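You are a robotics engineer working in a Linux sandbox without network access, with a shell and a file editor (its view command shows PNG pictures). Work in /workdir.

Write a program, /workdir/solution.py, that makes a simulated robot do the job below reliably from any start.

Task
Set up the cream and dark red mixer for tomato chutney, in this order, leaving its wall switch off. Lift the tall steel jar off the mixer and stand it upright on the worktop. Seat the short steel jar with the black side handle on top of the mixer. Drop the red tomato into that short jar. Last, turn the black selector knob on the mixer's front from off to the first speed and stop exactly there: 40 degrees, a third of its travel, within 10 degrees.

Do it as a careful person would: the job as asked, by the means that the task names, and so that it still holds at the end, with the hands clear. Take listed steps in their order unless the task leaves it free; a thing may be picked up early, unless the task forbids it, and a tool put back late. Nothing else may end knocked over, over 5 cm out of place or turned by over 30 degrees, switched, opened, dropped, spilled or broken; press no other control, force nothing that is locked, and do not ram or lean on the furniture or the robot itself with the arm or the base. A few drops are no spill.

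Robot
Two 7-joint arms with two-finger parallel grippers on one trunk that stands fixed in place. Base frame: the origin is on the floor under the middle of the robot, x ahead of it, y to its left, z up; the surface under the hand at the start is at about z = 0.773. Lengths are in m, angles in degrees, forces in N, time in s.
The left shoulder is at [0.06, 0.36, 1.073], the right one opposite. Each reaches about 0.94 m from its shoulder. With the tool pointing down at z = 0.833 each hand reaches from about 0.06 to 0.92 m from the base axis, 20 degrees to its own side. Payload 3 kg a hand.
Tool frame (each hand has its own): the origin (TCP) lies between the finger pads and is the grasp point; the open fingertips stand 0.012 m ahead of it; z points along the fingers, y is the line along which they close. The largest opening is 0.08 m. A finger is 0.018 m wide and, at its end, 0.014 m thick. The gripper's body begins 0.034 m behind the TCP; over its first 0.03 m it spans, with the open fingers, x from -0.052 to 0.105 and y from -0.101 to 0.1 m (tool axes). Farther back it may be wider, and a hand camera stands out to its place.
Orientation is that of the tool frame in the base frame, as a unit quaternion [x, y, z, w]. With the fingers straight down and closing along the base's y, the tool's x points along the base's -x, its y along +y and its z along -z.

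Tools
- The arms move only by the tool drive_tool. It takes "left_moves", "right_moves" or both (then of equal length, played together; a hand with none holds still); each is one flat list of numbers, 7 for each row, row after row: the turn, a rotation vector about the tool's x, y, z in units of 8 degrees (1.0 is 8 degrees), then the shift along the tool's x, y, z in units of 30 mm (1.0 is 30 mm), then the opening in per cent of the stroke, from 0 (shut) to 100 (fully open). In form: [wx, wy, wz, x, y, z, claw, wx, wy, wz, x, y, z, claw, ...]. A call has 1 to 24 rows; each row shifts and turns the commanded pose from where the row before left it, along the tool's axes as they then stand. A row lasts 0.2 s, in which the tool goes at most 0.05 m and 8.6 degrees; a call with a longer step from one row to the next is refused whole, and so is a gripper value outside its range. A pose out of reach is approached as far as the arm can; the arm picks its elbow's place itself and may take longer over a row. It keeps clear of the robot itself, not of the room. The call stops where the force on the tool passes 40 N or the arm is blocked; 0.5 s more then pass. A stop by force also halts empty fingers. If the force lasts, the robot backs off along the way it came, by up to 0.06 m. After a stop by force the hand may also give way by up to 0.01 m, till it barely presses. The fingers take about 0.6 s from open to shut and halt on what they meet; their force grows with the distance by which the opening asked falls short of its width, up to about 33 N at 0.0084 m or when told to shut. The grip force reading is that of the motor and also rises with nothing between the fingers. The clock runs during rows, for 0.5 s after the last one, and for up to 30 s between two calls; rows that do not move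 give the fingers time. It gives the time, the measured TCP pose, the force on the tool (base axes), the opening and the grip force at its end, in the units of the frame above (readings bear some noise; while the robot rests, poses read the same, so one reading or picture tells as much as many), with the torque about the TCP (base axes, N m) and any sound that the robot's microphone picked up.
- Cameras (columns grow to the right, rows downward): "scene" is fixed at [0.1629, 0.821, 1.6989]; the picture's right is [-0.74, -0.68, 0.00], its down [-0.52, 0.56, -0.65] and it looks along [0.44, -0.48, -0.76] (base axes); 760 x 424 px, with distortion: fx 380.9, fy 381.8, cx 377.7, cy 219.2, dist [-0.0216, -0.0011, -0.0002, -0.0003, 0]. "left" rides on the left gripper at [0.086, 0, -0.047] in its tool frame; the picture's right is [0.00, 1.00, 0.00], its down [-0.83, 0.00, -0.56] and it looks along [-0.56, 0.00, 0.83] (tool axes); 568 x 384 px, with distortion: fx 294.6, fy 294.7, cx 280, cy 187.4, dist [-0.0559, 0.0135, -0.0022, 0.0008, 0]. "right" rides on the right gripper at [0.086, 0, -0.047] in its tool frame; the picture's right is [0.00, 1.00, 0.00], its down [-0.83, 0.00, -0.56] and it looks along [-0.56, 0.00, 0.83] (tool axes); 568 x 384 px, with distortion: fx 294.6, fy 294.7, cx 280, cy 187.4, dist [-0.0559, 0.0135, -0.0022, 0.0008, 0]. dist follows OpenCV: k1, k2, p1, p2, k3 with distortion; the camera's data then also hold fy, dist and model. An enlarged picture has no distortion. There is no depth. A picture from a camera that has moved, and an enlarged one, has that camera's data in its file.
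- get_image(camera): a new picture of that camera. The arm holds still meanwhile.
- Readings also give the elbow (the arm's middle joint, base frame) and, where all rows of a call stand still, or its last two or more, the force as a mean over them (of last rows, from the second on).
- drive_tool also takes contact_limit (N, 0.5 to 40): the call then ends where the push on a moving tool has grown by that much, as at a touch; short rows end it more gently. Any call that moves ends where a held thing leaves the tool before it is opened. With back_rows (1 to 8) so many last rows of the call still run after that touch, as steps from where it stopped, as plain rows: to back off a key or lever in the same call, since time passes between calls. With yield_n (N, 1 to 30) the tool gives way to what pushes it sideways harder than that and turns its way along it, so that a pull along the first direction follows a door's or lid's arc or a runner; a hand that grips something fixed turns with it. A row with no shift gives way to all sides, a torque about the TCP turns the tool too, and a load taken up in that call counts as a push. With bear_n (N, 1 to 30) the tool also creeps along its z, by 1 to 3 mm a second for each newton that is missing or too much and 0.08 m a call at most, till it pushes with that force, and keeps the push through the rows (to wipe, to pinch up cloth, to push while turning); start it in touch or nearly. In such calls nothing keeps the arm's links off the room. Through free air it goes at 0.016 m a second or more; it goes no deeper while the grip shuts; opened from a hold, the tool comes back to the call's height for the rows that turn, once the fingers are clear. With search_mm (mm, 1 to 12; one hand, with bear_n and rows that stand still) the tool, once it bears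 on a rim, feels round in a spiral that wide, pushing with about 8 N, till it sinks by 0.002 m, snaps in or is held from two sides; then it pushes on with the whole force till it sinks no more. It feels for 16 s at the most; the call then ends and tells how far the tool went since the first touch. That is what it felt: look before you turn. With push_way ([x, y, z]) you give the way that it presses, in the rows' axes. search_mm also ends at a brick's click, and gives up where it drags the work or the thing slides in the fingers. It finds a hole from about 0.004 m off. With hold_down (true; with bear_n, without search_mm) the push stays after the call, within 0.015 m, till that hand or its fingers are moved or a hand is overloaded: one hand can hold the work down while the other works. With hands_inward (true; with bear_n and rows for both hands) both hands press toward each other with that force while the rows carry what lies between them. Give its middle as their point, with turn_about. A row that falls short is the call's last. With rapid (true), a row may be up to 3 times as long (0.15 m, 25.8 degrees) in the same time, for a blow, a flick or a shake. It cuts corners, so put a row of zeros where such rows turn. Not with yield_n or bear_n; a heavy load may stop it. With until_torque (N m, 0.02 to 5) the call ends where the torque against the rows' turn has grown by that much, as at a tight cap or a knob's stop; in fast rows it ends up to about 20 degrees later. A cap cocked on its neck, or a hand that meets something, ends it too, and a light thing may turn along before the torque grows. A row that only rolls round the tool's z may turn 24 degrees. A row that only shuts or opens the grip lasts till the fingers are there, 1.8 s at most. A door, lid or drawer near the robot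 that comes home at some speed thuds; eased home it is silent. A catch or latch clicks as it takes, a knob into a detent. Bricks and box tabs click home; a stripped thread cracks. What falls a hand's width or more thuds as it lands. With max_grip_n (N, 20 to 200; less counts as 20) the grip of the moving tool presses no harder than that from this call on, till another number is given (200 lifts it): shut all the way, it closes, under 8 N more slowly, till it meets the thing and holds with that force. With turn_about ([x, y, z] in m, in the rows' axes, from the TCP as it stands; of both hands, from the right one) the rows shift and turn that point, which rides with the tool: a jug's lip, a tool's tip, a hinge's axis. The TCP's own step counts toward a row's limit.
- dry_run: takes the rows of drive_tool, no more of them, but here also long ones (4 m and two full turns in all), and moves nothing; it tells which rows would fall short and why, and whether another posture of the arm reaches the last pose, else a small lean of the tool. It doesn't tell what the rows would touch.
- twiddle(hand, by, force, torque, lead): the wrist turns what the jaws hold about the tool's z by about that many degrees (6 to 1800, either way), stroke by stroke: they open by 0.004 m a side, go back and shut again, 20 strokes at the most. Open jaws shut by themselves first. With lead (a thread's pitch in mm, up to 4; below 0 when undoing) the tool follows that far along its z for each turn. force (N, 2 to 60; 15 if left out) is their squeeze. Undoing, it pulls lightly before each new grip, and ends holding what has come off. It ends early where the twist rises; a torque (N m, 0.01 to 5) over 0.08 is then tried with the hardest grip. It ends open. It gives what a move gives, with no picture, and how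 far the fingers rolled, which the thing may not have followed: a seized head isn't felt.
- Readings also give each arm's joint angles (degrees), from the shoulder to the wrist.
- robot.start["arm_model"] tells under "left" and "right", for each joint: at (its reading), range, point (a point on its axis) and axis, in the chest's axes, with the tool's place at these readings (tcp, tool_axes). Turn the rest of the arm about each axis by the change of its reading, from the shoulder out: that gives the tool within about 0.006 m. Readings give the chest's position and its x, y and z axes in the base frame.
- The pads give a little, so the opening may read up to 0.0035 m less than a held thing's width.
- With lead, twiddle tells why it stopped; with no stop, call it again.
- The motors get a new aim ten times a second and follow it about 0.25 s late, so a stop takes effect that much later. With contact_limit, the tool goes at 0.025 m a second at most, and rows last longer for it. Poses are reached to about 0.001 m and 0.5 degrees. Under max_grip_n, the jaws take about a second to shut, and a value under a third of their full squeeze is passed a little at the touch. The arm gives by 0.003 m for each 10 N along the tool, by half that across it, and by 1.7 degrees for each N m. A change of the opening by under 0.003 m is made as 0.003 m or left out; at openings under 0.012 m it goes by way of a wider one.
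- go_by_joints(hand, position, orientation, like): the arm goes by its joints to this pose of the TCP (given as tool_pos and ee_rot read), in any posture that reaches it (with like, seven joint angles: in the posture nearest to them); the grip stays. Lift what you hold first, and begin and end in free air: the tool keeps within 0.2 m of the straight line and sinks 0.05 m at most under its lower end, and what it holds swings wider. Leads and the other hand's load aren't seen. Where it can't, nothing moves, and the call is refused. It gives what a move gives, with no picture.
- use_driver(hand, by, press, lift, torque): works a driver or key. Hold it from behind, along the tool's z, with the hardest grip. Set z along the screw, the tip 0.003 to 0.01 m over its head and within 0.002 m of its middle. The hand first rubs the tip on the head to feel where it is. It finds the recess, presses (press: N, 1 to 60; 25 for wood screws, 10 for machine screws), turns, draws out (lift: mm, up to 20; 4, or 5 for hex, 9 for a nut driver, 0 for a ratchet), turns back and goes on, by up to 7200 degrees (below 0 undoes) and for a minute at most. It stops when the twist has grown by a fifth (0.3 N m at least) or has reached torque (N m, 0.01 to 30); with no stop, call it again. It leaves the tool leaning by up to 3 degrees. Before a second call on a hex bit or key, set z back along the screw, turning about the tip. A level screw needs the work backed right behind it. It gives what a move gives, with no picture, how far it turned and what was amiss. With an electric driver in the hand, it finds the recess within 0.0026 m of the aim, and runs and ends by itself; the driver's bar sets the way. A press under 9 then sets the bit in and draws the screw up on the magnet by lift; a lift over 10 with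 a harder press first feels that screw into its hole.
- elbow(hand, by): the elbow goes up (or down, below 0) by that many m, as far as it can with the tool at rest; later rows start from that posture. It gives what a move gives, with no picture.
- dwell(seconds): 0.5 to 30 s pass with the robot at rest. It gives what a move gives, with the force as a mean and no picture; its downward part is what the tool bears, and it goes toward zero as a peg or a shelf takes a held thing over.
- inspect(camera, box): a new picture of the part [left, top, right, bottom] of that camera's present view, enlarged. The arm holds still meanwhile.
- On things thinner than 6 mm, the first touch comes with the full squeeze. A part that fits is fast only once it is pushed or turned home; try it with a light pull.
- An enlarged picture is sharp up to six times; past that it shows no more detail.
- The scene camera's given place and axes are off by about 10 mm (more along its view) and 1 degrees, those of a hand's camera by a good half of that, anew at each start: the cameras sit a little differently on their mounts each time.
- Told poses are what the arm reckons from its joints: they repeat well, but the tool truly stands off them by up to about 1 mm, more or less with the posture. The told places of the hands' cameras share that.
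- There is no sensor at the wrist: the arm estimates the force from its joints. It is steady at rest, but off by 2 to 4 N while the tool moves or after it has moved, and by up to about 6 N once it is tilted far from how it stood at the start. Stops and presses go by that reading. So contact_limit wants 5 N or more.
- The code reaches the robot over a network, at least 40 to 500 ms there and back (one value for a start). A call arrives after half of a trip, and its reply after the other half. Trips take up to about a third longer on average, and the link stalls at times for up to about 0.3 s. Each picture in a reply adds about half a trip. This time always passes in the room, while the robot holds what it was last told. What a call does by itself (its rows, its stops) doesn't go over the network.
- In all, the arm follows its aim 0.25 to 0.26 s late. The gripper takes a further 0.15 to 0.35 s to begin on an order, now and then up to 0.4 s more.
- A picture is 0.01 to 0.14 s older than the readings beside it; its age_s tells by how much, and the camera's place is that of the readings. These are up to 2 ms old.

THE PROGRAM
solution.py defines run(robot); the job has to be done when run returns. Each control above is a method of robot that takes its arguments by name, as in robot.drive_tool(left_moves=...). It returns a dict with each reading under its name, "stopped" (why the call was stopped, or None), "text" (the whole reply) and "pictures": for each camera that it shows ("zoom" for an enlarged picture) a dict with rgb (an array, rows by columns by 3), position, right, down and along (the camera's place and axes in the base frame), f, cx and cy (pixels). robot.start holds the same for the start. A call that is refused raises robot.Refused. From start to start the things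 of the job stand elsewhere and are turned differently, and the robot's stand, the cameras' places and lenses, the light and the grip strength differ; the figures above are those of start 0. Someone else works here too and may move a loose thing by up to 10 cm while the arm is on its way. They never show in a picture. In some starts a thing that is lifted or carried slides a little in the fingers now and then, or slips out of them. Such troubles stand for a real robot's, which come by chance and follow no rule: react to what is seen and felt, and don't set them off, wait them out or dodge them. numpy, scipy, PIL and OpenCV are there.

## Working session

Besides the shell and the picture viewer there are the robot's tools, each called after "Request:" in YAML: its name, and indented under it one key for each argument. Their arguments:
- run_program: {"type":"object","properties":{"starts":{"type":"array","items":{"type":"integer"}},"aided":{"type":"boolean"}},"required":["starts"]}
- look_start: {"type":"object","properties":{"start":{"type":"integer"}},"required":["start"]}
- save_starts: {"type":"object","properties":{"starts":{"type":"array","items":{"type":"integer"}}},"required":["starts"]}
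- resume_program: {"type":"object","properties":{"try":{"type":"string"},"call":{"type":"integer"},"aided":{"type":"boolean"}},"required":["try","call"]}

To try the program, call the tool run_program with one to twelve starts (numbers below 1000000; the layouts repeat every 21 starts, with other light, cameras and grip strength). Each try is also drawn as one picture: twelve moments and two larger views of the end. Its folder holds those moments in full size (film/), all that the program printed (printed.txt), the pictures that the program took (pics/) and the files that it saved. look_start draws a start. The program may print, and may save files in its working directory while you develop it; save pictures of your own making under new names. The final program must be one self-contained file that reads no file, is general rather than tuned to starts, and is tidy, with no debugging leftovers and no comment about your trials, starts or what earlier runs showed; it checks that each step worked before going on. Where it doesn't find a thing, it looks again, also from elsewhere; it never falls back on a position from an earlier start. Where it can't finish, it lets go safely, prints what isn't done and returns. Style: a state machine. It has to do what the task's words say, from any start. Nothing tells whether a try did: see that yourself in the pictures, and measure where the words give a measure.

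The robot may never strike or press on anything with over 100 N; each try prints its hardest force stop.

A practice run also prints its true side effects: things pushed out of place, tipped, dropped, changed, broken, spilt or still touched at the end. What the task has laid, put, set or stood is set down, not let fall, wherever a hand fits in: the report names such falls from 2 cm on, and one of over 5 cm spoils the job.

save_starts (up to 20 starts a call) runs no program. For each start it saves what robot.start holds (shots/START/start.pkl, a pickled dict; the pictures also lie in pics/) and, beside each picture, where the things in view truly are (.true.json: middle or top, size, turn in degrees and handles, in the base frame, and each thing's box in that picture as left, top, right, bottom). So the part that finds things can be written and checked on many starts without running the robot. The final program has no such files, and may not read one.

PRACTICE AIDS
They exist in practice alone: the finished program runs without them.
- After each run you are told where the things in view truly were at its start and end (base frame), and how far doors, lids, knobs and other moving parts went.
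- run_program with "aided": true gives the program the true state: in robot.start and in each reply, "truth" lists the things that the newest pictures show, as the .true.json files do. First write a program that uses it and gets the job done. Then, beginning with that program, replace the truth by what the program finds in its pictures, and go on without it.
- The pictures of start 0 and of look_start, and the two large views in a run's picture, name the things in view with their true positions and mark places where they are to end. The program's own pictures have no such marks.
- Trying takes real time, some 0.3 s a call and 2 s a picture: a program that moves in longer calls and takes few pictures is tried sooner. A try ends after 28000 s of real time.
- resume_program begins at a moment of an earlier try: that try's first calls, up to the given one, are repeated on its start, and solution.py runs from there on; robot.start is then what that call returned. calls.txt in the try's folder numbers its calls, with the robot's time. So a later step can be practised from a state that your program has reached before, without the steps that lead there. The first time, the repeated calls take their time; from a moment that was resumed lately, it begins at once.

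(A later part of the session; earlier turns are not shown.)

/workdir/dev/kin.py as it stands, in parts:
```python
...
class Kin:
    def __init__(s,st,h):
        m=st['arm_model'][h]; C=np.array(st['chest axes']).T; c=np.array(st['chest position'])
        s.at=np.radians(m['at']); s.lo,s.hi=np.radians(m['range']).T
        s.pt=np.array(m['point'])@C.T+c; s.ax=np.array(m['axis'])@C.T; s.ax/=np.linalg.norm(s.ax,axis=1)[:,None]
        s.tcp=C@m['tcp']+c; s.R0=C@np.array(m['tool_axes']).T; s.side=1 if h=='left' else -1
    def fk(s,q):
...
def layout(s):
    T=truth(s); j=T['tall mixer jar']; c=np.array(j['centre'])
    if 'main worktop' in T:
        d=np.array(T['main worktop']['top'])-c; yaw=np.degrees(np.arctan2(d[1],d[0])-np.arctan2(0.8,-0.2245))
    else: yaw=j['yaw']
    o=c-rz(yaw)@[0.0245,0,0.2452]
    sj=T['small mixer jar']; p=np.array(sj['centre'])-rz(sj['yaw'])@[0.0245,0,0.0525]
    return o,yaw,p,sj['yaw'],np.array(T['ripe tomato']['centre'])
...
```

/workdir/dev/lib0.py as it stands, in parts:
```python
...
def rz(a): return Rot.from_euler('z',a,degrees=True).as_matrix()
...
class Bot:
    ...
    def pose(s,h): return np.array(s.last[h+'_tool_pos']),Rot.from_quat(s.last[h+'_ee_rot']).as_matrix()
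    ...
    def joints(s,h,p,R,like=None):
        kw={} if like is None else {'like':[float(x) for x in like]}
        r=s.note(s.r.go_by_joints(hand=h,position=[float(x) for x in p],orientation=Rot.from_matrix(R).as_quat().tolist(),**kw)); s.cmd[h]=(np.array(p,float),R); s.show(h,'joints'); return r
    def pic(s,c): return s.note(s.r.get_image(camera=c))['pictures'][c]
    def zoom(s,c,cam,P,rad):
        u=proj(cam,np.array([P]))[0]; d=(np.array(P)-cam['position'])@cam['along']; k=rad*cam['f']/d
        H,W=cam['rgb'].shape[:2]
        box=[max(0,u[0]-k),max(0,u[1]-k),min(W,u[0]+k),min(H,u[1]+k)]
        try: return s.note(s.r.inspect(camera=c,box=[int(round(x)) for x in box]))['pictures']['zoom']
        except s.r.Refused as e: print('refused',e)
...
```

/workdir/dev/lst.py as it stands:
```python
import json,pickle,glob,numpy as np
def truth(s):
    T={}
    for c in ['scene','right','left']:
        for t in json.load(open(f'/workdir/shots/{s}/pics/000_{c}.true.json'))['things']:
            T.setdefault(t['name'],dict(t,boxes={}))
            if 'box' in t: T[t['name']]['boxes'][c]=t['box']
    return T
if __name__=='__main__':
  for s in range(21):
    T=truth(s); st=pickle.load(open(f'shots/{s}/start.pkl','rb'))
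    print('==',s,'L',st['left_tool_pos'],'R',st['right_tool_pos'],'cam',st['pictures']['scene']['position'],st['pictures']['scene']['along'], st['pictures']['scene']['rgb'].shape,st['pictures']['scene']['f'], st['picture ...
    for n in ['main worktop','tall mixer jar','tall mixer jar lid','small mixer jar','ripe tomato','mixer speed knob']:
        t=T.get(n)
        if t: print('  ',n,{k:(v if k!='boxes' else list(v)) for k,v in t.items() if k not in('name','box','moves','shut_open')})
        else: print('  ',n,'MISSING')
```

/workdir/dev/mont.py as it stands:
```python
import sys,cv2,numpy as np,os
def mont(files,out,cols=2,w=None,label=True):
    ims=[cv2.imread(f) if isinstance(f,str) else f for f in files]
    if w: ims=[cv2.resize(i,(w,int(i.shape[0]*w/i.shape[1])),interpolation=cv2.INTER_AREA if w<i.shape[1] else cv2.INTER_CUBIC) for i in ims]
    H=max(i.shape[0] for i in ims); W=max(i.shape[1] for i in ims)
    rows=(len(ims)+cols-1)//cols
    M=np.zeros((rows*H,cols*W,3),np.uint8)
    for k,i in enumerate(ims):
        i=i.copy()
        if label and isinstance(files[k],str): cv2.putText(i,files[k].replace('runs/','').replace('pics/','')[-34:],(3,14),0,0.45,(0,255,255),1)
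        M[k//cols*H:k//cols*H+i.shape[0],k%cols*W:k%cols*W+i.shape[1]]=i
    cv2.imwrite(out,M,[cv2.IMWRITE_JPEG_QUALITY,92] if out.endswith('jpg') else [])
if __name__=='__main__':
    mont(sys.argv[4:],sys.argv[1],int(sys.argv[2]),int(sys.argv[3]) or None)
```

Request:
resume_program:
  try: "005_start4"
  call: 15
  aided: true

```text
start 4: the program ran to its end; ended at 78 s after 28 calls; force stops 0; side effects: dry jar is still touched; picture: runs/006_start4/film.png
truly, at the start (base frame, m): tall mixer jar middle [0.91, -0.352, 1.018], turned 0.0 degrees; main worktop top [0.683, 0.447, 0.773], turned 0.0 degrees; small mixer jar middle [0.472, -0.108, 0.826], turned 104.0 degrees; mixer jar seat top [0.885, -0.352, 0.933], turned 0.0 degrees; ripe tomato middle [0.464, -0.418, 0.791], turned -169.0 degrees; mixer speed knob middle [0.774, -0.353, 0.841], turned to 0.0 degrees (shut 0.0, open 120.0); puri press lid middle [0.701, 0.12, 0.897], turned to 110.0 degrees (shut 0.0, open 110.0); tall mixer jar lid middle [0.885, -0.352, 1.125], turned 0.0 degrees; pressure cooker lid middle [0.63, -0.7, 1.069], turned 150.0 degrees; brass mortar middle [0.664, -0.023, 0.816], turned 0.0 degrees; small mixer jar lid middle [0.484, 0.146, 0.794], turned 0.0 degrees; pressure cooker middle [0.64, -0.706, 0.97], turned 150.0 degrees
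truly, at the end (base frame, m): tall mixer jar middle [0.657, -0.225, 0.858], turned 20.0 degrees; main worktop top [0.683, 0.447, 0.773], turned 0.0 degrees; small mixer jar middle [0.896, -0.332, 1.013], turned 72.0 degrees; mixer jar seat top [0.885, -0.352, 0.933], turned 0.0 degrees; ripe tomato middle [0.464, -0.418, 0.791], turned -169.0 degrees; mixer speed knob middle [0.774, -0.353, 0.841], turned to 0.0 degrees (shut 0.0, open 120.0); mixer grinder plug middle [1.044, -0.492, 0.948], turned -90.0 degrees; mixer grinder middle [0.885, -0.352, 0.864], turned -90.0 degrees; mixer wall switch middle [1.038, -0.572, 0.953], turned to -11.0 degrees (shut -11.0, open 11.0); mixer grinder cord middle [1.025, -0.448, 0.809]; tall mixer jar lid middle [0.634, -0.234, 0.965], turned 20.0 degrees; peppercorn cup middle [0.836, -0.173, 0.811], turned 6.0 degrees; pressure cooker lid middle [0.63, -0.7, 1.069], turned 150.0 degrees; pressure cooker middle [0.64, -0.706, 0.97], turned 150.0 degrees; tempering pan middle [0.976, -0.654, 0.802], turned 90.0 degrees; brass pestle middle [0.774, -0.053, 0.861], turned 0.0 degrees
truly, parts that move: mixer speed knob turns from 0 (shut) to 120 (open) degrees: 0 at the start, 0 to 0 on the way, 0 at the end; puri press lid turns from 0 (shut) to 110 (open) degrees: 110 at the start, 110 to 110 on the way, 110 at the end; mixer wall switch turns from -11 (shut) to 11 (open) degrees: -11 at the start, -11 to -11 on the way, -11 at the end; coconut scraper crank turns from 0 (shut) to 360 (open) degrees: -0.4 at the start, -0.4 to -0.4 on the way, -0.4 at the end; mixer coupler turns from 0 (shut) to 360 (open) degrees: 0 at the start, 0 to 0 on the way, 0 at the end; top ladle drawer slides from 0 (shut) to 430 (open) mm: 51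 at the start, 51 to 51 on the way, 51 at the end
w t 46.6 p [ 0.5033 -0.1749  1.1036] err [0.8891 0.3821 0.1   ] [-0.  -0.3 -0.3] F [0.2, -0.5, 3.1] T [-0.1, 0.05, -0.07] w 0.0405 g 0.0 q [83.9, -46.6, -57.9, 144.6, -55.3, 45.3, -149.9] None []
go t 48.2 p [ 0.5031 -0.1755  0.9133] err [ 0.6891 -0.2179 -0.2   ] [ 0.  -0.1 -0.3] F [-0.7, -0.1, 1.6] T [0.06, 0.16, 0.13] w 0.0405 g 0.1 q [114.4, -21.8, -105.2, 147.2, -84.8, 8.9, -124.4] None []
go t 53.3 p [ 0.5031 -0.1753  0.8548] err [ 0.6891 -0.0179 11.3   ] [ 0.1 -0.3 -0.3] F [0.4, 2.2, 2.3] T [-0.16, 0.12, 0.07] w 0.0405 g 0.0 q [126.0, -34.1, -117.6, 142.2, -108.2, 16.0, -107.7] stopped in row 22 (right hand): the force on the tool changed by as much as was asked; the commanded pose now lies on the row's line, as far along as the tool got ["stopped in row 22 (right hand): the force on the tool changed by as much as was asked; the commanded pose now lies on the row's line, as far along as the tool got"]
    {'name': 'small mixer jar', 'centre': [0.472, -0.108, 0.826], 'size': [0.156, 0.103, 0.105], 'yaw': 104.0, 'tilt': 0, 'foot_top_z': [0.773, 0.878]}
touch [ 0.0247 -0.0416  0.0813]
go t 54.3 p [ 0.5036 -0.1756  0.8585] err [ 0.5 -0.3 -0.3] [-0.   0.   0.1] F [-0.6, 1.8, -0.5] T [-0.1, 0.09, -0.1] w 0.0405 g 0.1 q [125.5, -33.4, -117.1, 142.4, -107.2, 15.6, -108.3] None []
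jaw t 56.5 p [ 0.5026 -0.1753  0.8602] err [-0.5  0.   1.4] [1.2 0.2 0.5] F [-2.2, -0.3, 5.8] T [0.37, 0.36, 0.08] w 0.0031 g 42.8 q [125.0, -33.6, -117.1, 142.4, -106.9, 14.3, -108.7] None []
    {'name': 'small mixer jar', 'centre': [0.473, -0.11, 0.826], 'size': [0.156, 0.103, 0.105], 'yaw': 103.0, 'tilt': 1, 'foot_top_z': [0.772, 0.881]}
go t 60.1 p [ 0.502  -0.1764  1.1345] err [-0.4109 -1.1179  1.    ] [-0.2  0.3  0.2] F [-0.8, -0.1, -3.5] T [-0.19, -0.15, -0.28] w 0.0029 g 42.7 q [82.2, -47.3, -53.6, 142.5, -51.5, 48.8, -151.8] None []
    {'name': 'small mixer jar', 'centre': [0.478, -0.11, 1.086], 'size': [0.156, 0.103, 0.105], 'yaw': 102.0, 'tilt': 4, 'foot_top_z': [1.026, 1.145]}
go t 67.1 p [ 0.8837 -0.402   1.0607] err [-1.6676 -1.7003  0.7   ] [0.2 0.  0.3] F [0.0, 0.4, -0.6] T [-0.29, 0.19, 0.13] w 0.0029 g 42.7 q [140.4, -55.7, -119.2, 69.3, -56.5, 53.1, -159.5] None []
    {'name': 'small mixer jar', 'centre': [0.896, -0.332, 1.013], 'size': [0.156, 0.103, 0.105], 'yaw': 72.0, 'tilt': 3, 'foot_top_z': [0.955, 1.071]}
    {'name': 'small mixer jar', 'centre': [0.896, -0.332, 1.013], 'size': [0.156, 0.103, 0.105], 'yaw': 72.0, 'tilt': 4, 'foot_top_z': [0.955, 1.071]}
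```

```bash
cd /workdir && head -11 runs/006_start4/printed.txt | cut -c1-260; P=runs/006_start4/pics; python3 dev/mont.py view/a.jpg 3 560 $(ls $P/*.png | grep -v 000_ | tail -11 | head -9)
```

```text
go t 32.8 p [ 0.6349 -0.232   1.0029] err [ 0.1174  1.1734 -0.4   ] [-0.   0.   0.2] F [-2.1, -0.1, -2.3] T [-0.23, 0.15, 0.02] w 0.0335 g 43.3 q [133.4, -12.2, -116.9, 142.7, 20.1, -14.2, -210.0] None []
    {'name': 'tall mixer jar', 'centre': [0.657, -0.224, 0.881], 'size': [0.181, 0.126, 0.17], 'yaw': 20.0, 'tilt': 1, 'foot_top_z': [0.795, 0.967]}
go t 35.8 p [ 0.6346 -0.2331  0.9806] err [-0.1826  0.0734 17.3   ] [-0.1  0.3  0.1] F [-0.6, -1.5, -1.7] T [0.01, -0.06, 0.21] w 0.0335 g 42.9 q [143.1, -14.4, -128.5, 143.4, 11.8, -17.8, -203.5] stopped in row 11 (right hand): the force on the tool changed b
    {'name': 'tall mixer jar', 'centre': [0.657, -0.225, 0.859], 'size': [0.181, 0.126, 0.17], 'yaw': 20.0, 'tilt': 0, 'foot_top_z': [0.773, 0.944]}
jaw t 37.5 p [ 0.6347 -0.2326  0.9808] err [0.1 0.5 0.2] [0. 0. 0.] F [-0.4, -1.5, 2.3] T [0.05, 0.04, 0.04] w 0.0605 g 0.1 q [143.4, -14.4, -128.8, 143.3, 12.0, -17.8, -203.6] None []
go t 39.2 p [ 0.6358 -0.2325  1.1234] err [1.0174 0.6734 0.1   ] [ 0.  -0.1  0. ] F [-1.3, -1.0, 1.9] T [-0.15, 0.09, -0.15] w 0.0605 g 0.1 q [70.0, -14.8, -60.2, 137.7, -27.0, 6.0, -168.7] None []
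go t 41.2 p [ 0.8259 -0.3507  1.0729] err [ 0.6996  1.8094 -0.4   ] [-0.2 -0.1 -0.3] F [-1.9, 0.8, 3.2] T [-0.05, -0.04, 0.01] w 0.0605 g 0.0 q [139.5, -33.3, -135.0, 98.5, -59.8, 18.2, -138.7] None []
[ 0.4784 -0.1337  0.7735]
go t 45.0 p [ 0.5031 -0.1745  1.1035] err [0.6891 0.7821 0.    ] [-0.  -0.2 -0.5] F [-0.2, -0.7, 2.0] T [0.09, 0.03, -0.12] w 0.0605 g 0.0 q [83.8, -46.6, -57.9, 144.7, -55.4, 45.3, -149.9] None []
jaw t 46.6 p [ 0.5033 -0.1749  1.1036] err [0.8891 0.3821 0.1   ] [-0.  -0.3 -0.3] F [0.2, -0.5, 3.1] T [-0.1, 0.05, -0.07] w 0.0405 g 0.0 q [83.9, -46.6, -57.9, 144.6, -55.3, 45.3, -149.9] None []
go t 48.2 p [ 0.5031 -0.1755  0.9133] err [ 0.6891 -0.2179 -0.2   ] [ 0.  -0.1 -0.3] F [-0.7, -0.1, 1.6] T [0.06, 0.16, 0.13] w 0.0405 g 0.1 q [114.4, -21.8, -105.2, 147.2, -84.8, 8.9, -124.4] None []
```

View /workdir/view/a.jpg

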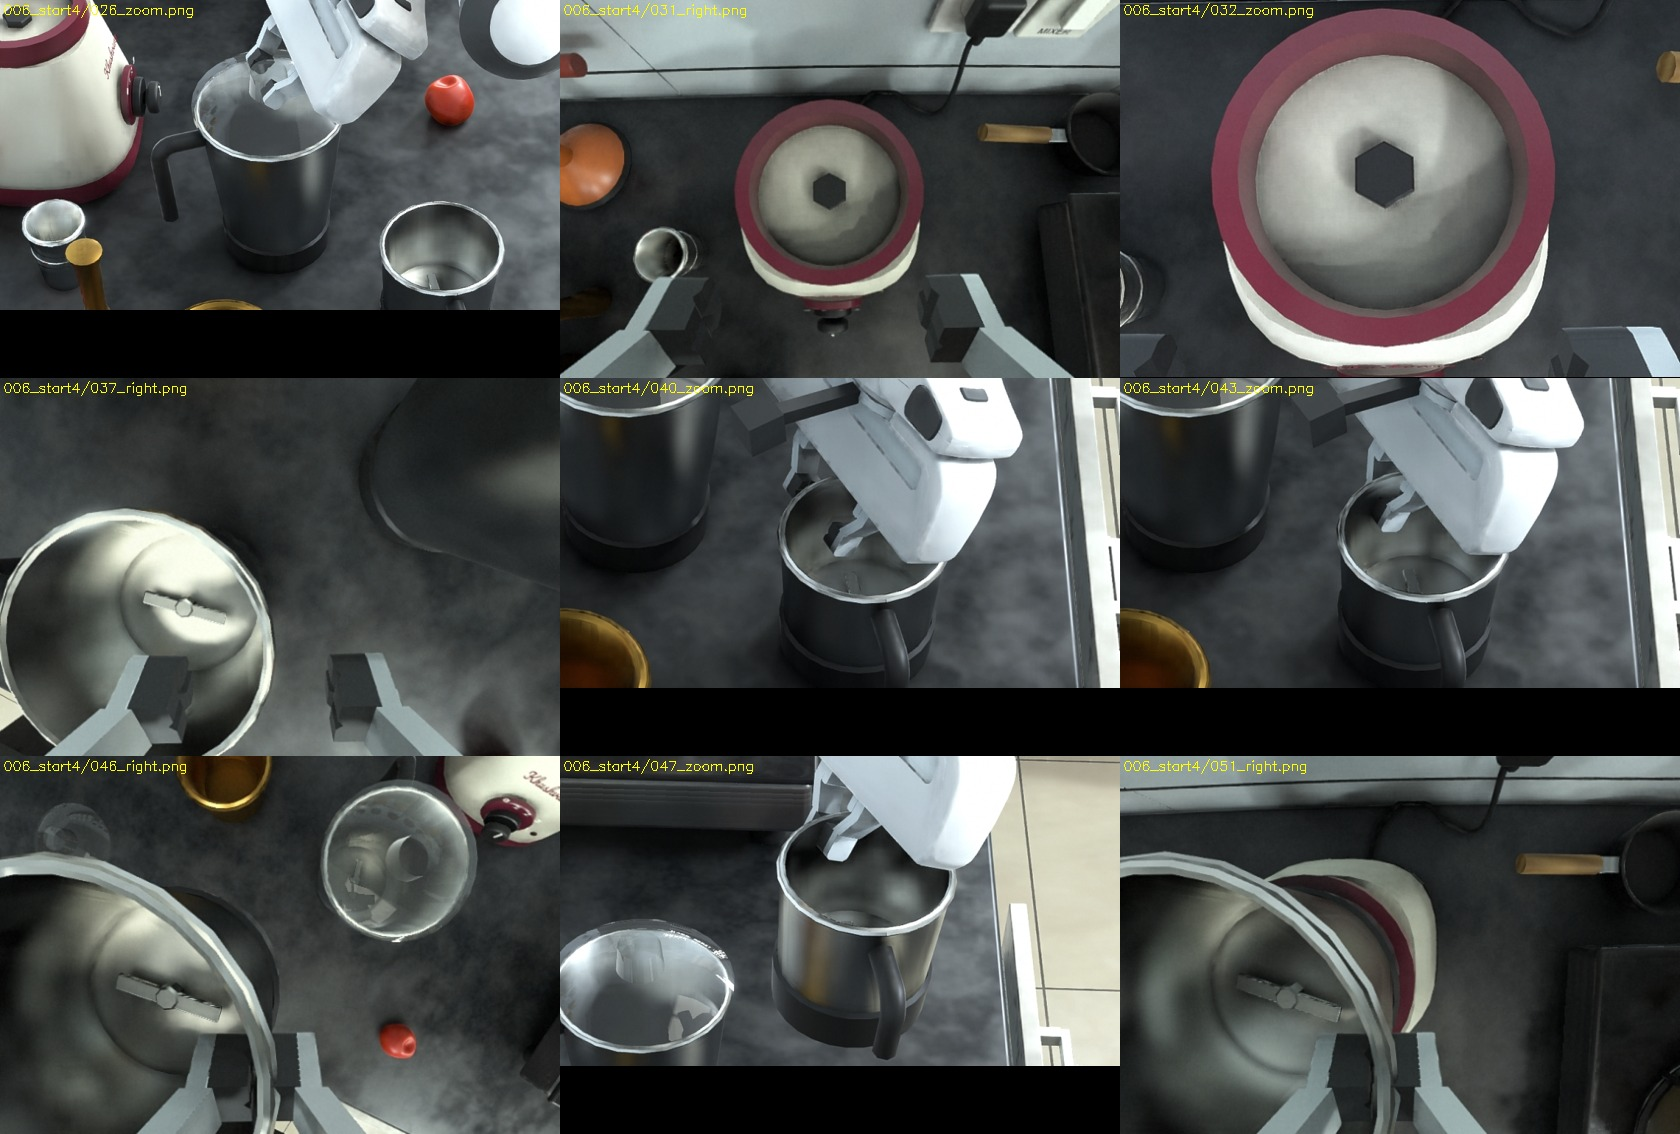

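```bash
cd /workdir && mkdir -p src && cat > src/a_base.py <<'E'
import cv2
import numpy as np
from scipy import ndimage
from scipy.optimize import least_squares
from scipy.spatial.transform import Rotation

UP = np.array([0.0, 0.0, 1.0])
STROKE = 0.08
CAMERA_AT = np.array([0.086, 0.0, -0.047])
CAMERA_TILT = 34.2


# ---------------------------------------------------------------- geometry

def turn(axis, degrees):
    """Rotation matrices about a unit axis; axes and angles broadcast."""
    vector = np.radians(degrees)[..., None] * np.asarray(axis, float)
    matrix = Rotation.from_rotvec(vector.reshape(-1, 3)).as_matrix()
    return matrix.reshape(vector.shape + (3,))


def attitude(heading, pitch, roll=0.0):
    """Tool axes for fingers that point `pitch` below level; at roll 180 the camera is on top."""
    return turn(UP, heading) @ turn([0, 1, 0], np.add(pitch, 90.0)) @ turn(UP, roll)


def level(heading):
    angle = np.radians(heading)
    return np.stack([np.cos(angle), np.sin(angle), 0 * angle], -1)


def bearing(vector):
    return np.degrees(np.arctan2(vector[..., 1], vector[..., 0]))


def wrap(degrees):
    return (degrees + 180.0) % 360.0 - 180.0


def norm(vector):
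    return np.linalg.norm(vector, axis=-1)


def unit(vector):
    return vector / np.maximum(norm(vector), 1e-9)[..., None]


def rotation_vector(matrix):
    return Rotation.from_matrix(matrix.reshape(-1, 3, 3)).as_rotvec().reshape(matrix.shape[:-1])


def combinations(*axes):
    return [grid.ravel() for grid in np.meshgrid(*axes, indexing="ij")]


def viewing_pose(target, distance, heading, dip, roll):
    """The tool pose whose camera looks at `target` from `distance` away, `dip` below level."""
    camera = attitude(heading, dip, roll)
    axes = camera @ turn([0, 1, 0], CAMERA_TILT)
    return target - np.asarray(distance)[..., None] * camera[..., 2] - axes @ CAMERA_AT, axes


# ---------------------------------------------------------------- arm model

class Chain:
    """Kinematics of one arm, for many postures at once (radians)."""

    def __init__(self, start, hand):
        model = start["arm_model"][hand]
        chest, origin = np.array(start["chest axes"]), np.array(start["chest position"])
        self.zero = np.radians(model["at"])
        self.low, self.high = np.radians(model["range"]).T
        self.points = np.array(model["point"]) @ chest + origin
        self.axes = unit(np.array(model["axis"]) @ chest)
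        self.tcp = np.array(model["tcp"]) @ chest + origin
        self.tool = (np.array(model["tool_axes"]) @ chest).T
        self.shoulder = self.points[0]

    def forward(self, q):
        """TCP, tool axes, and a point and the axis of each joint."""
        steps = turn(self.axes, np.degrees(q - self.zero))
        spin, shift = np.broadcast_to(np.eye(3), q.shape[:-1] + (3, 3)), 0.0
        points, axes = [], []
        for i, point in enumerate(self.points):
            points.append(spin @ point + shift)
            axes.append(spin @ self.axes[i])
            spin = spin @ steps[..., i, :, :]
            shift = points[-1] - spin @ point
        return spin @ self.tcp + shift, spin @ self.tool, np.stack(points, -2), np.stack(axes, -2)

    def approach(self, q, position, axes, rounds, tidy=0.0):
        """Least joint motion towards the poses; `tidy` also draws the elbow upright."""
        for _ in range(rounds):
            tcp, tool, points, spins = self.forward(q)
            twist = rotation_vector(axes @ np.swapaxes(tool, -1, -2))
            error = np.concatenate([position - tcp, 0.2 * twist], -1)
            columns = np.concatenate([np.cross(spins, tcp[..., None, :] - points), 0.2 * spins], -1)
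            jacobian = np.swapaxes(columns, -1, -2)
            wish = -tidy * q * [0, 0, 1, 0, 0, 0, 0]
            rest = error[..., None] - jacobian @ wish[..., None]
            step = wish + (columns @ np.linalg.solve(jacobian @ columns + 1e-4 * np.eye(6), rest))[..., 0]
            step /= np.maximum(1.0, np.abs(step).max(-1, keepdims=True) / 0.5)
            q = np.clip(q + step, self.low, self.high)
        return q, norm(error)

    def ease(self, q, error=0.0):
        """Degrees left to the nearest joint stop, straight elbow or straight wrist."""
        room = np.degrees(np.minimum(q - self.low, self.high - q).min(-1))
        room = np.minimum(room, np.degrees(q[..., 3]) - 27.0)
        room = np.minimum(room, np.degrees(q[..., 5]))
        return np.where(error < 0.002, room, -90.0)

    def solve(self, position, axes):
        """The easiest elbow-up posture for each pose, and its ease."""
        rolls = np.radians([-170.0, -70.0, 30.0])
        q = np.tile(np.radians([0.0, 10, 0, 100, 0, 70, 0]), (len(rolls), len(position), 1))
        q[..., 0] = self.axes[0, 2] * np.radians(bearing(position - self.shoulder))
        q[..., 6] = rolls[:, None]
        q, _ = self.approach(q, position, axes, 14, tidy=0.7)
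        q, error = self.approach(q, position, axes, 4)
        ease = self.ease(q, error)
        best = ease.argmax(0), np.arange(len(position))
        return q[best], ease[best]

    def follow(self, q, positions, axes):
        """Postures along paths [path, step], and the least ease on each path."""
        postures, ease = [], np.inf
        for k in range(positions.shape[1]):
            q, error = self.approach(q, positions[:, k], axes[:, k], 4)
            postures.append(q)
            ease = np.minimum(ease, self.ease(q, error))
        return np.stack(postures, 1), ease

E
cat > dev/t_views.py <<'E'
import sys; sys.path.insert(0,'/workdir/dev'); sys.path.insert(0,'/workdir/src')
from kin import layout,pickle
from a_base import *
np.set_printoptions(precision=0,suppress=True,linewidth=200)
def views(K,o,yaw,side):
    M=lambda *v:o+turn(UP,yaw)@np.array(v); b=bearing(o-K.shoulder)
    V=[viewing_pose(M(-0.03,0,0.19),0.37,yaw,42,0),
       viewing_pose(M(-0.03,0,0.19),0.37,yaw-25,55,0),
       viewing_pose(M(-0.03,0,0.19),0.38,yaw,62,90*side),
       viewing_pose(M(-0.02,0,0.22),0.36,b,76,180*side)]
    for dx,dy in ((0,-0.12),(0,-0.06),(0,0),(-0.06,0),(0,0.06),(0,0.12)):
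        c=M(-0.27+dx,0.05+dy,0); V.append(viewing_pose(c,0.62,bearing(M(-0.27,0.05,0)-K.shoulder),92,180*side))
    return V
if __name__=='__main__':
  for s in range(21):
    st=pickle.load(open(f'shots/{s}/start.pkl','rb')); o,yaw,sj,sy,tom=layout(s)
    h='left' if o[1]>-0.02 else 'right'; K=Chain(st,h); V=views(K,o,yaw,1 if h=='left' else -1)
    q,e=K.solve(np.array([v[0] for v in V]),np.array([v[1] for v in V])); print(s,h,e)
    if s in(4,9): print(np.degrees(q)); print(1000*(np.array([v[0] for v in V])-o))
E
python3 dev/t_views.py
```

```text
0 right [62. 18. 51. 20. 12. 21. 29. 34. 37. 43.]
1 right [64. 19. 39. 19. 14. 22. 29. 35. 35. 41.]
2 right [57. 53. 67. 20. 12. 21. 30. 37. 37. 44.]
3 right [62. 37. 60. 20. 11. 21. 29. 34. 37. 44.]
4 right [61. 32. 66. 20. 10. 20. 29. 31. 38. 47.]
[[   1.    1.    0.  104.   -0.   61.    1.]
 [   5.   27.   -0.   59.   -0.   93.   30.]
 [  14.    8.    0.   96.  -44.   66.  -53.]
 [   1.    2.   -0.  109.   -0.   20. -180.]
 [  -8.  -22.   -1.  118.    9.   53. -199.]
 [  -1.  -23.   -1.  119.    5.   52. -189.]
 [   7.  -22.   -1.  119.   -0.   51. -180.]
 [   8.  -33.   -1.  127.   -2.   53. -178.]
 [  14.  -21.   -0.  117.   -5.   52. -171.]
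 [  20.  -18.   -0.  114.  -10.   52. -162.]]
[[-210.   -1.  412.]
 [-144.   53.  447.]
 [-168.   44.  449.]
 [-129.   -1.  474.]
 [-296.  -74.  534.]
 [-296.  -14.  534.]
 [-296.   46.  534.]
 [-356.   46.  534.]
 [-296.  106.  534.]
 [-297.  166.  534.]]
5 right [56. 55. 67. 18.  9. 19. 30. 33. 40. 49.]
6 right [ 65. -90.  41.  22.  13.  21.  29.  34.  36.  42.]
7 right [62. 18. 60. 21. 11. 20. 29. 32. 38. 46.]
8 right [55. 56. 73. 18. 10. 20. 30. 36. 38. 46.]
9 left [67. 35. 24. 22. 43. 36. 29. 35. 21. 12.]
[[  30.    7.   -0.   94.   -9.   67.   38.]
 [  21.   24.    0.   62.   -0.   93.    1.]
 [  42.   35.   -0.   51.  -43.  101.  -40.]
 [  21.    2.    0.  108.   -1.   22. -178.]
 [  38.   -8.   -0.  103.   -7.   54. -166.]
 [  33.  -15.   -0.  110.   -4.   53. -173.]
 [  28.  -21.   -0.  116.   -0.   53. -180.]
 [  33.  -30.   -1.  123.   -4.   54. -174.]
 [  22.  -26.   -1.  120.    4.   54. -188.]
 [  15.  -30.   -2.  123.    8.   56. -197.]]
[[-209.  -19.  412.]
 [-148.   40.  447.]
 [-163.  -60.  449.]
 [-123.   36.  474.]
 [-286.  -83.  534.]
 [-291.  -23.  534.]
 [-297.   37.  534.]
 [-356.   31.  534.]
 [-302.   97.  534.]
 [-308.  156.  534.]]
10 right [51. 63. 64. 17.  9. 20. 30. 35. 40. 49.]
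11 right [60. 37. 61. 19. 10. 20. 29. 30. 39. 48.]
12 right [ 65. -90.  40.  23.  13.  21.  29.  33.  36.  43.]
13 right [56. 57. 64. 20.  9. 20. 30. 33. 40. 50.]
14 right [61. 43. 59. 18. 12. 21. 29. 36. 37. 43.]
15 left [ 56. -90. -90.  24.  42.  36.  29.  34.  21.  13.]
16 right [60. 40. 66. 19. 10. 20. 29. 31. 39. 48.]
17 right [ 65. -90.  44.  22.  13.  21.  29.  33.  36.  43.]
18 right [64. 16. 47. 21. 13. 21. 29. 34. 36. 42.]
19 right [61. 44. 64. 19. 11. 21. 29. 35. 38. 45.]
20 left [ 54.  11. -90.  23.  40.  35.  29.  35.  22.  14.]
```

```bash
cd /workdir && cat > dev/e4.py <<'E'
def run(robot):
    b=Bot(robot); T=b.T
    j=T['tall mixer jar']; c=np.array(j['centre'])
    if 'main worktop' in T:
        d=np.array(T['main worktop']['top'])-c; yaw=np.degrees(np.arctan2(d[1],d[0])-np.arctan2(0.8,-0.2245))
    else: yaw=j['yaw']
    o=c-rz(yaw)@[0.0245,0,0.2452]; M=lambda *v:o+rz(yaw)@np.array(v)
    h,g=('left','right') if o[1]>-0.02 else ('right','left'); side=1 if h=='left' else -1
    K={x:Chain(robot.start,x) for x in (h,g)}
    def to(x,pose):
        q,e=K[x].solve(pose[0][None],pose[1][None]); print('want',np.degrees(q[0]).round(1),e)
        b.joints(x,*pose,like=np.degrees(q[0]))
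    cam=K[g].shoulder+[0.22,-side*0.08,0.3]; d=M(-0.3,0.1,0)-cam
    to(g,viewing_pose(M(-0.3,0.1,0),norm(d),bearing(d),np.degrees(np.arcsin(-unit(d)[2])),0)); b.pic(g)
    B=bearing(o-K[h].shoulder)
    for v in [viewing_pose(M(-0.03,0,0.18),0.40,B,38,0),viewing_pose(M(-0.03,0,0.19),0.42,B,58,90*side),viewing_pose(M(-0.02,0,0.22),0.36,B,76,180*side)]:
        to(h,v); c=b.pic(h); b.zoom(h,c,M(-0.05,0,0.12),0.10)
    for x,y in ((-0.25,-0.12),(-0.31,-0.05),(-0.25,0.03),(-0.31,0.11),(-0.25,0.18)):
        c=M(x,y,0); to(h,viewing_pose(c,0.62,bearing(c-K[h].shoulder),93,172*side)); b.pic(h)
E
cat dev/lib0.py src/a_base.py dev/e4.py > solution.py
```

```text
(no output)
```

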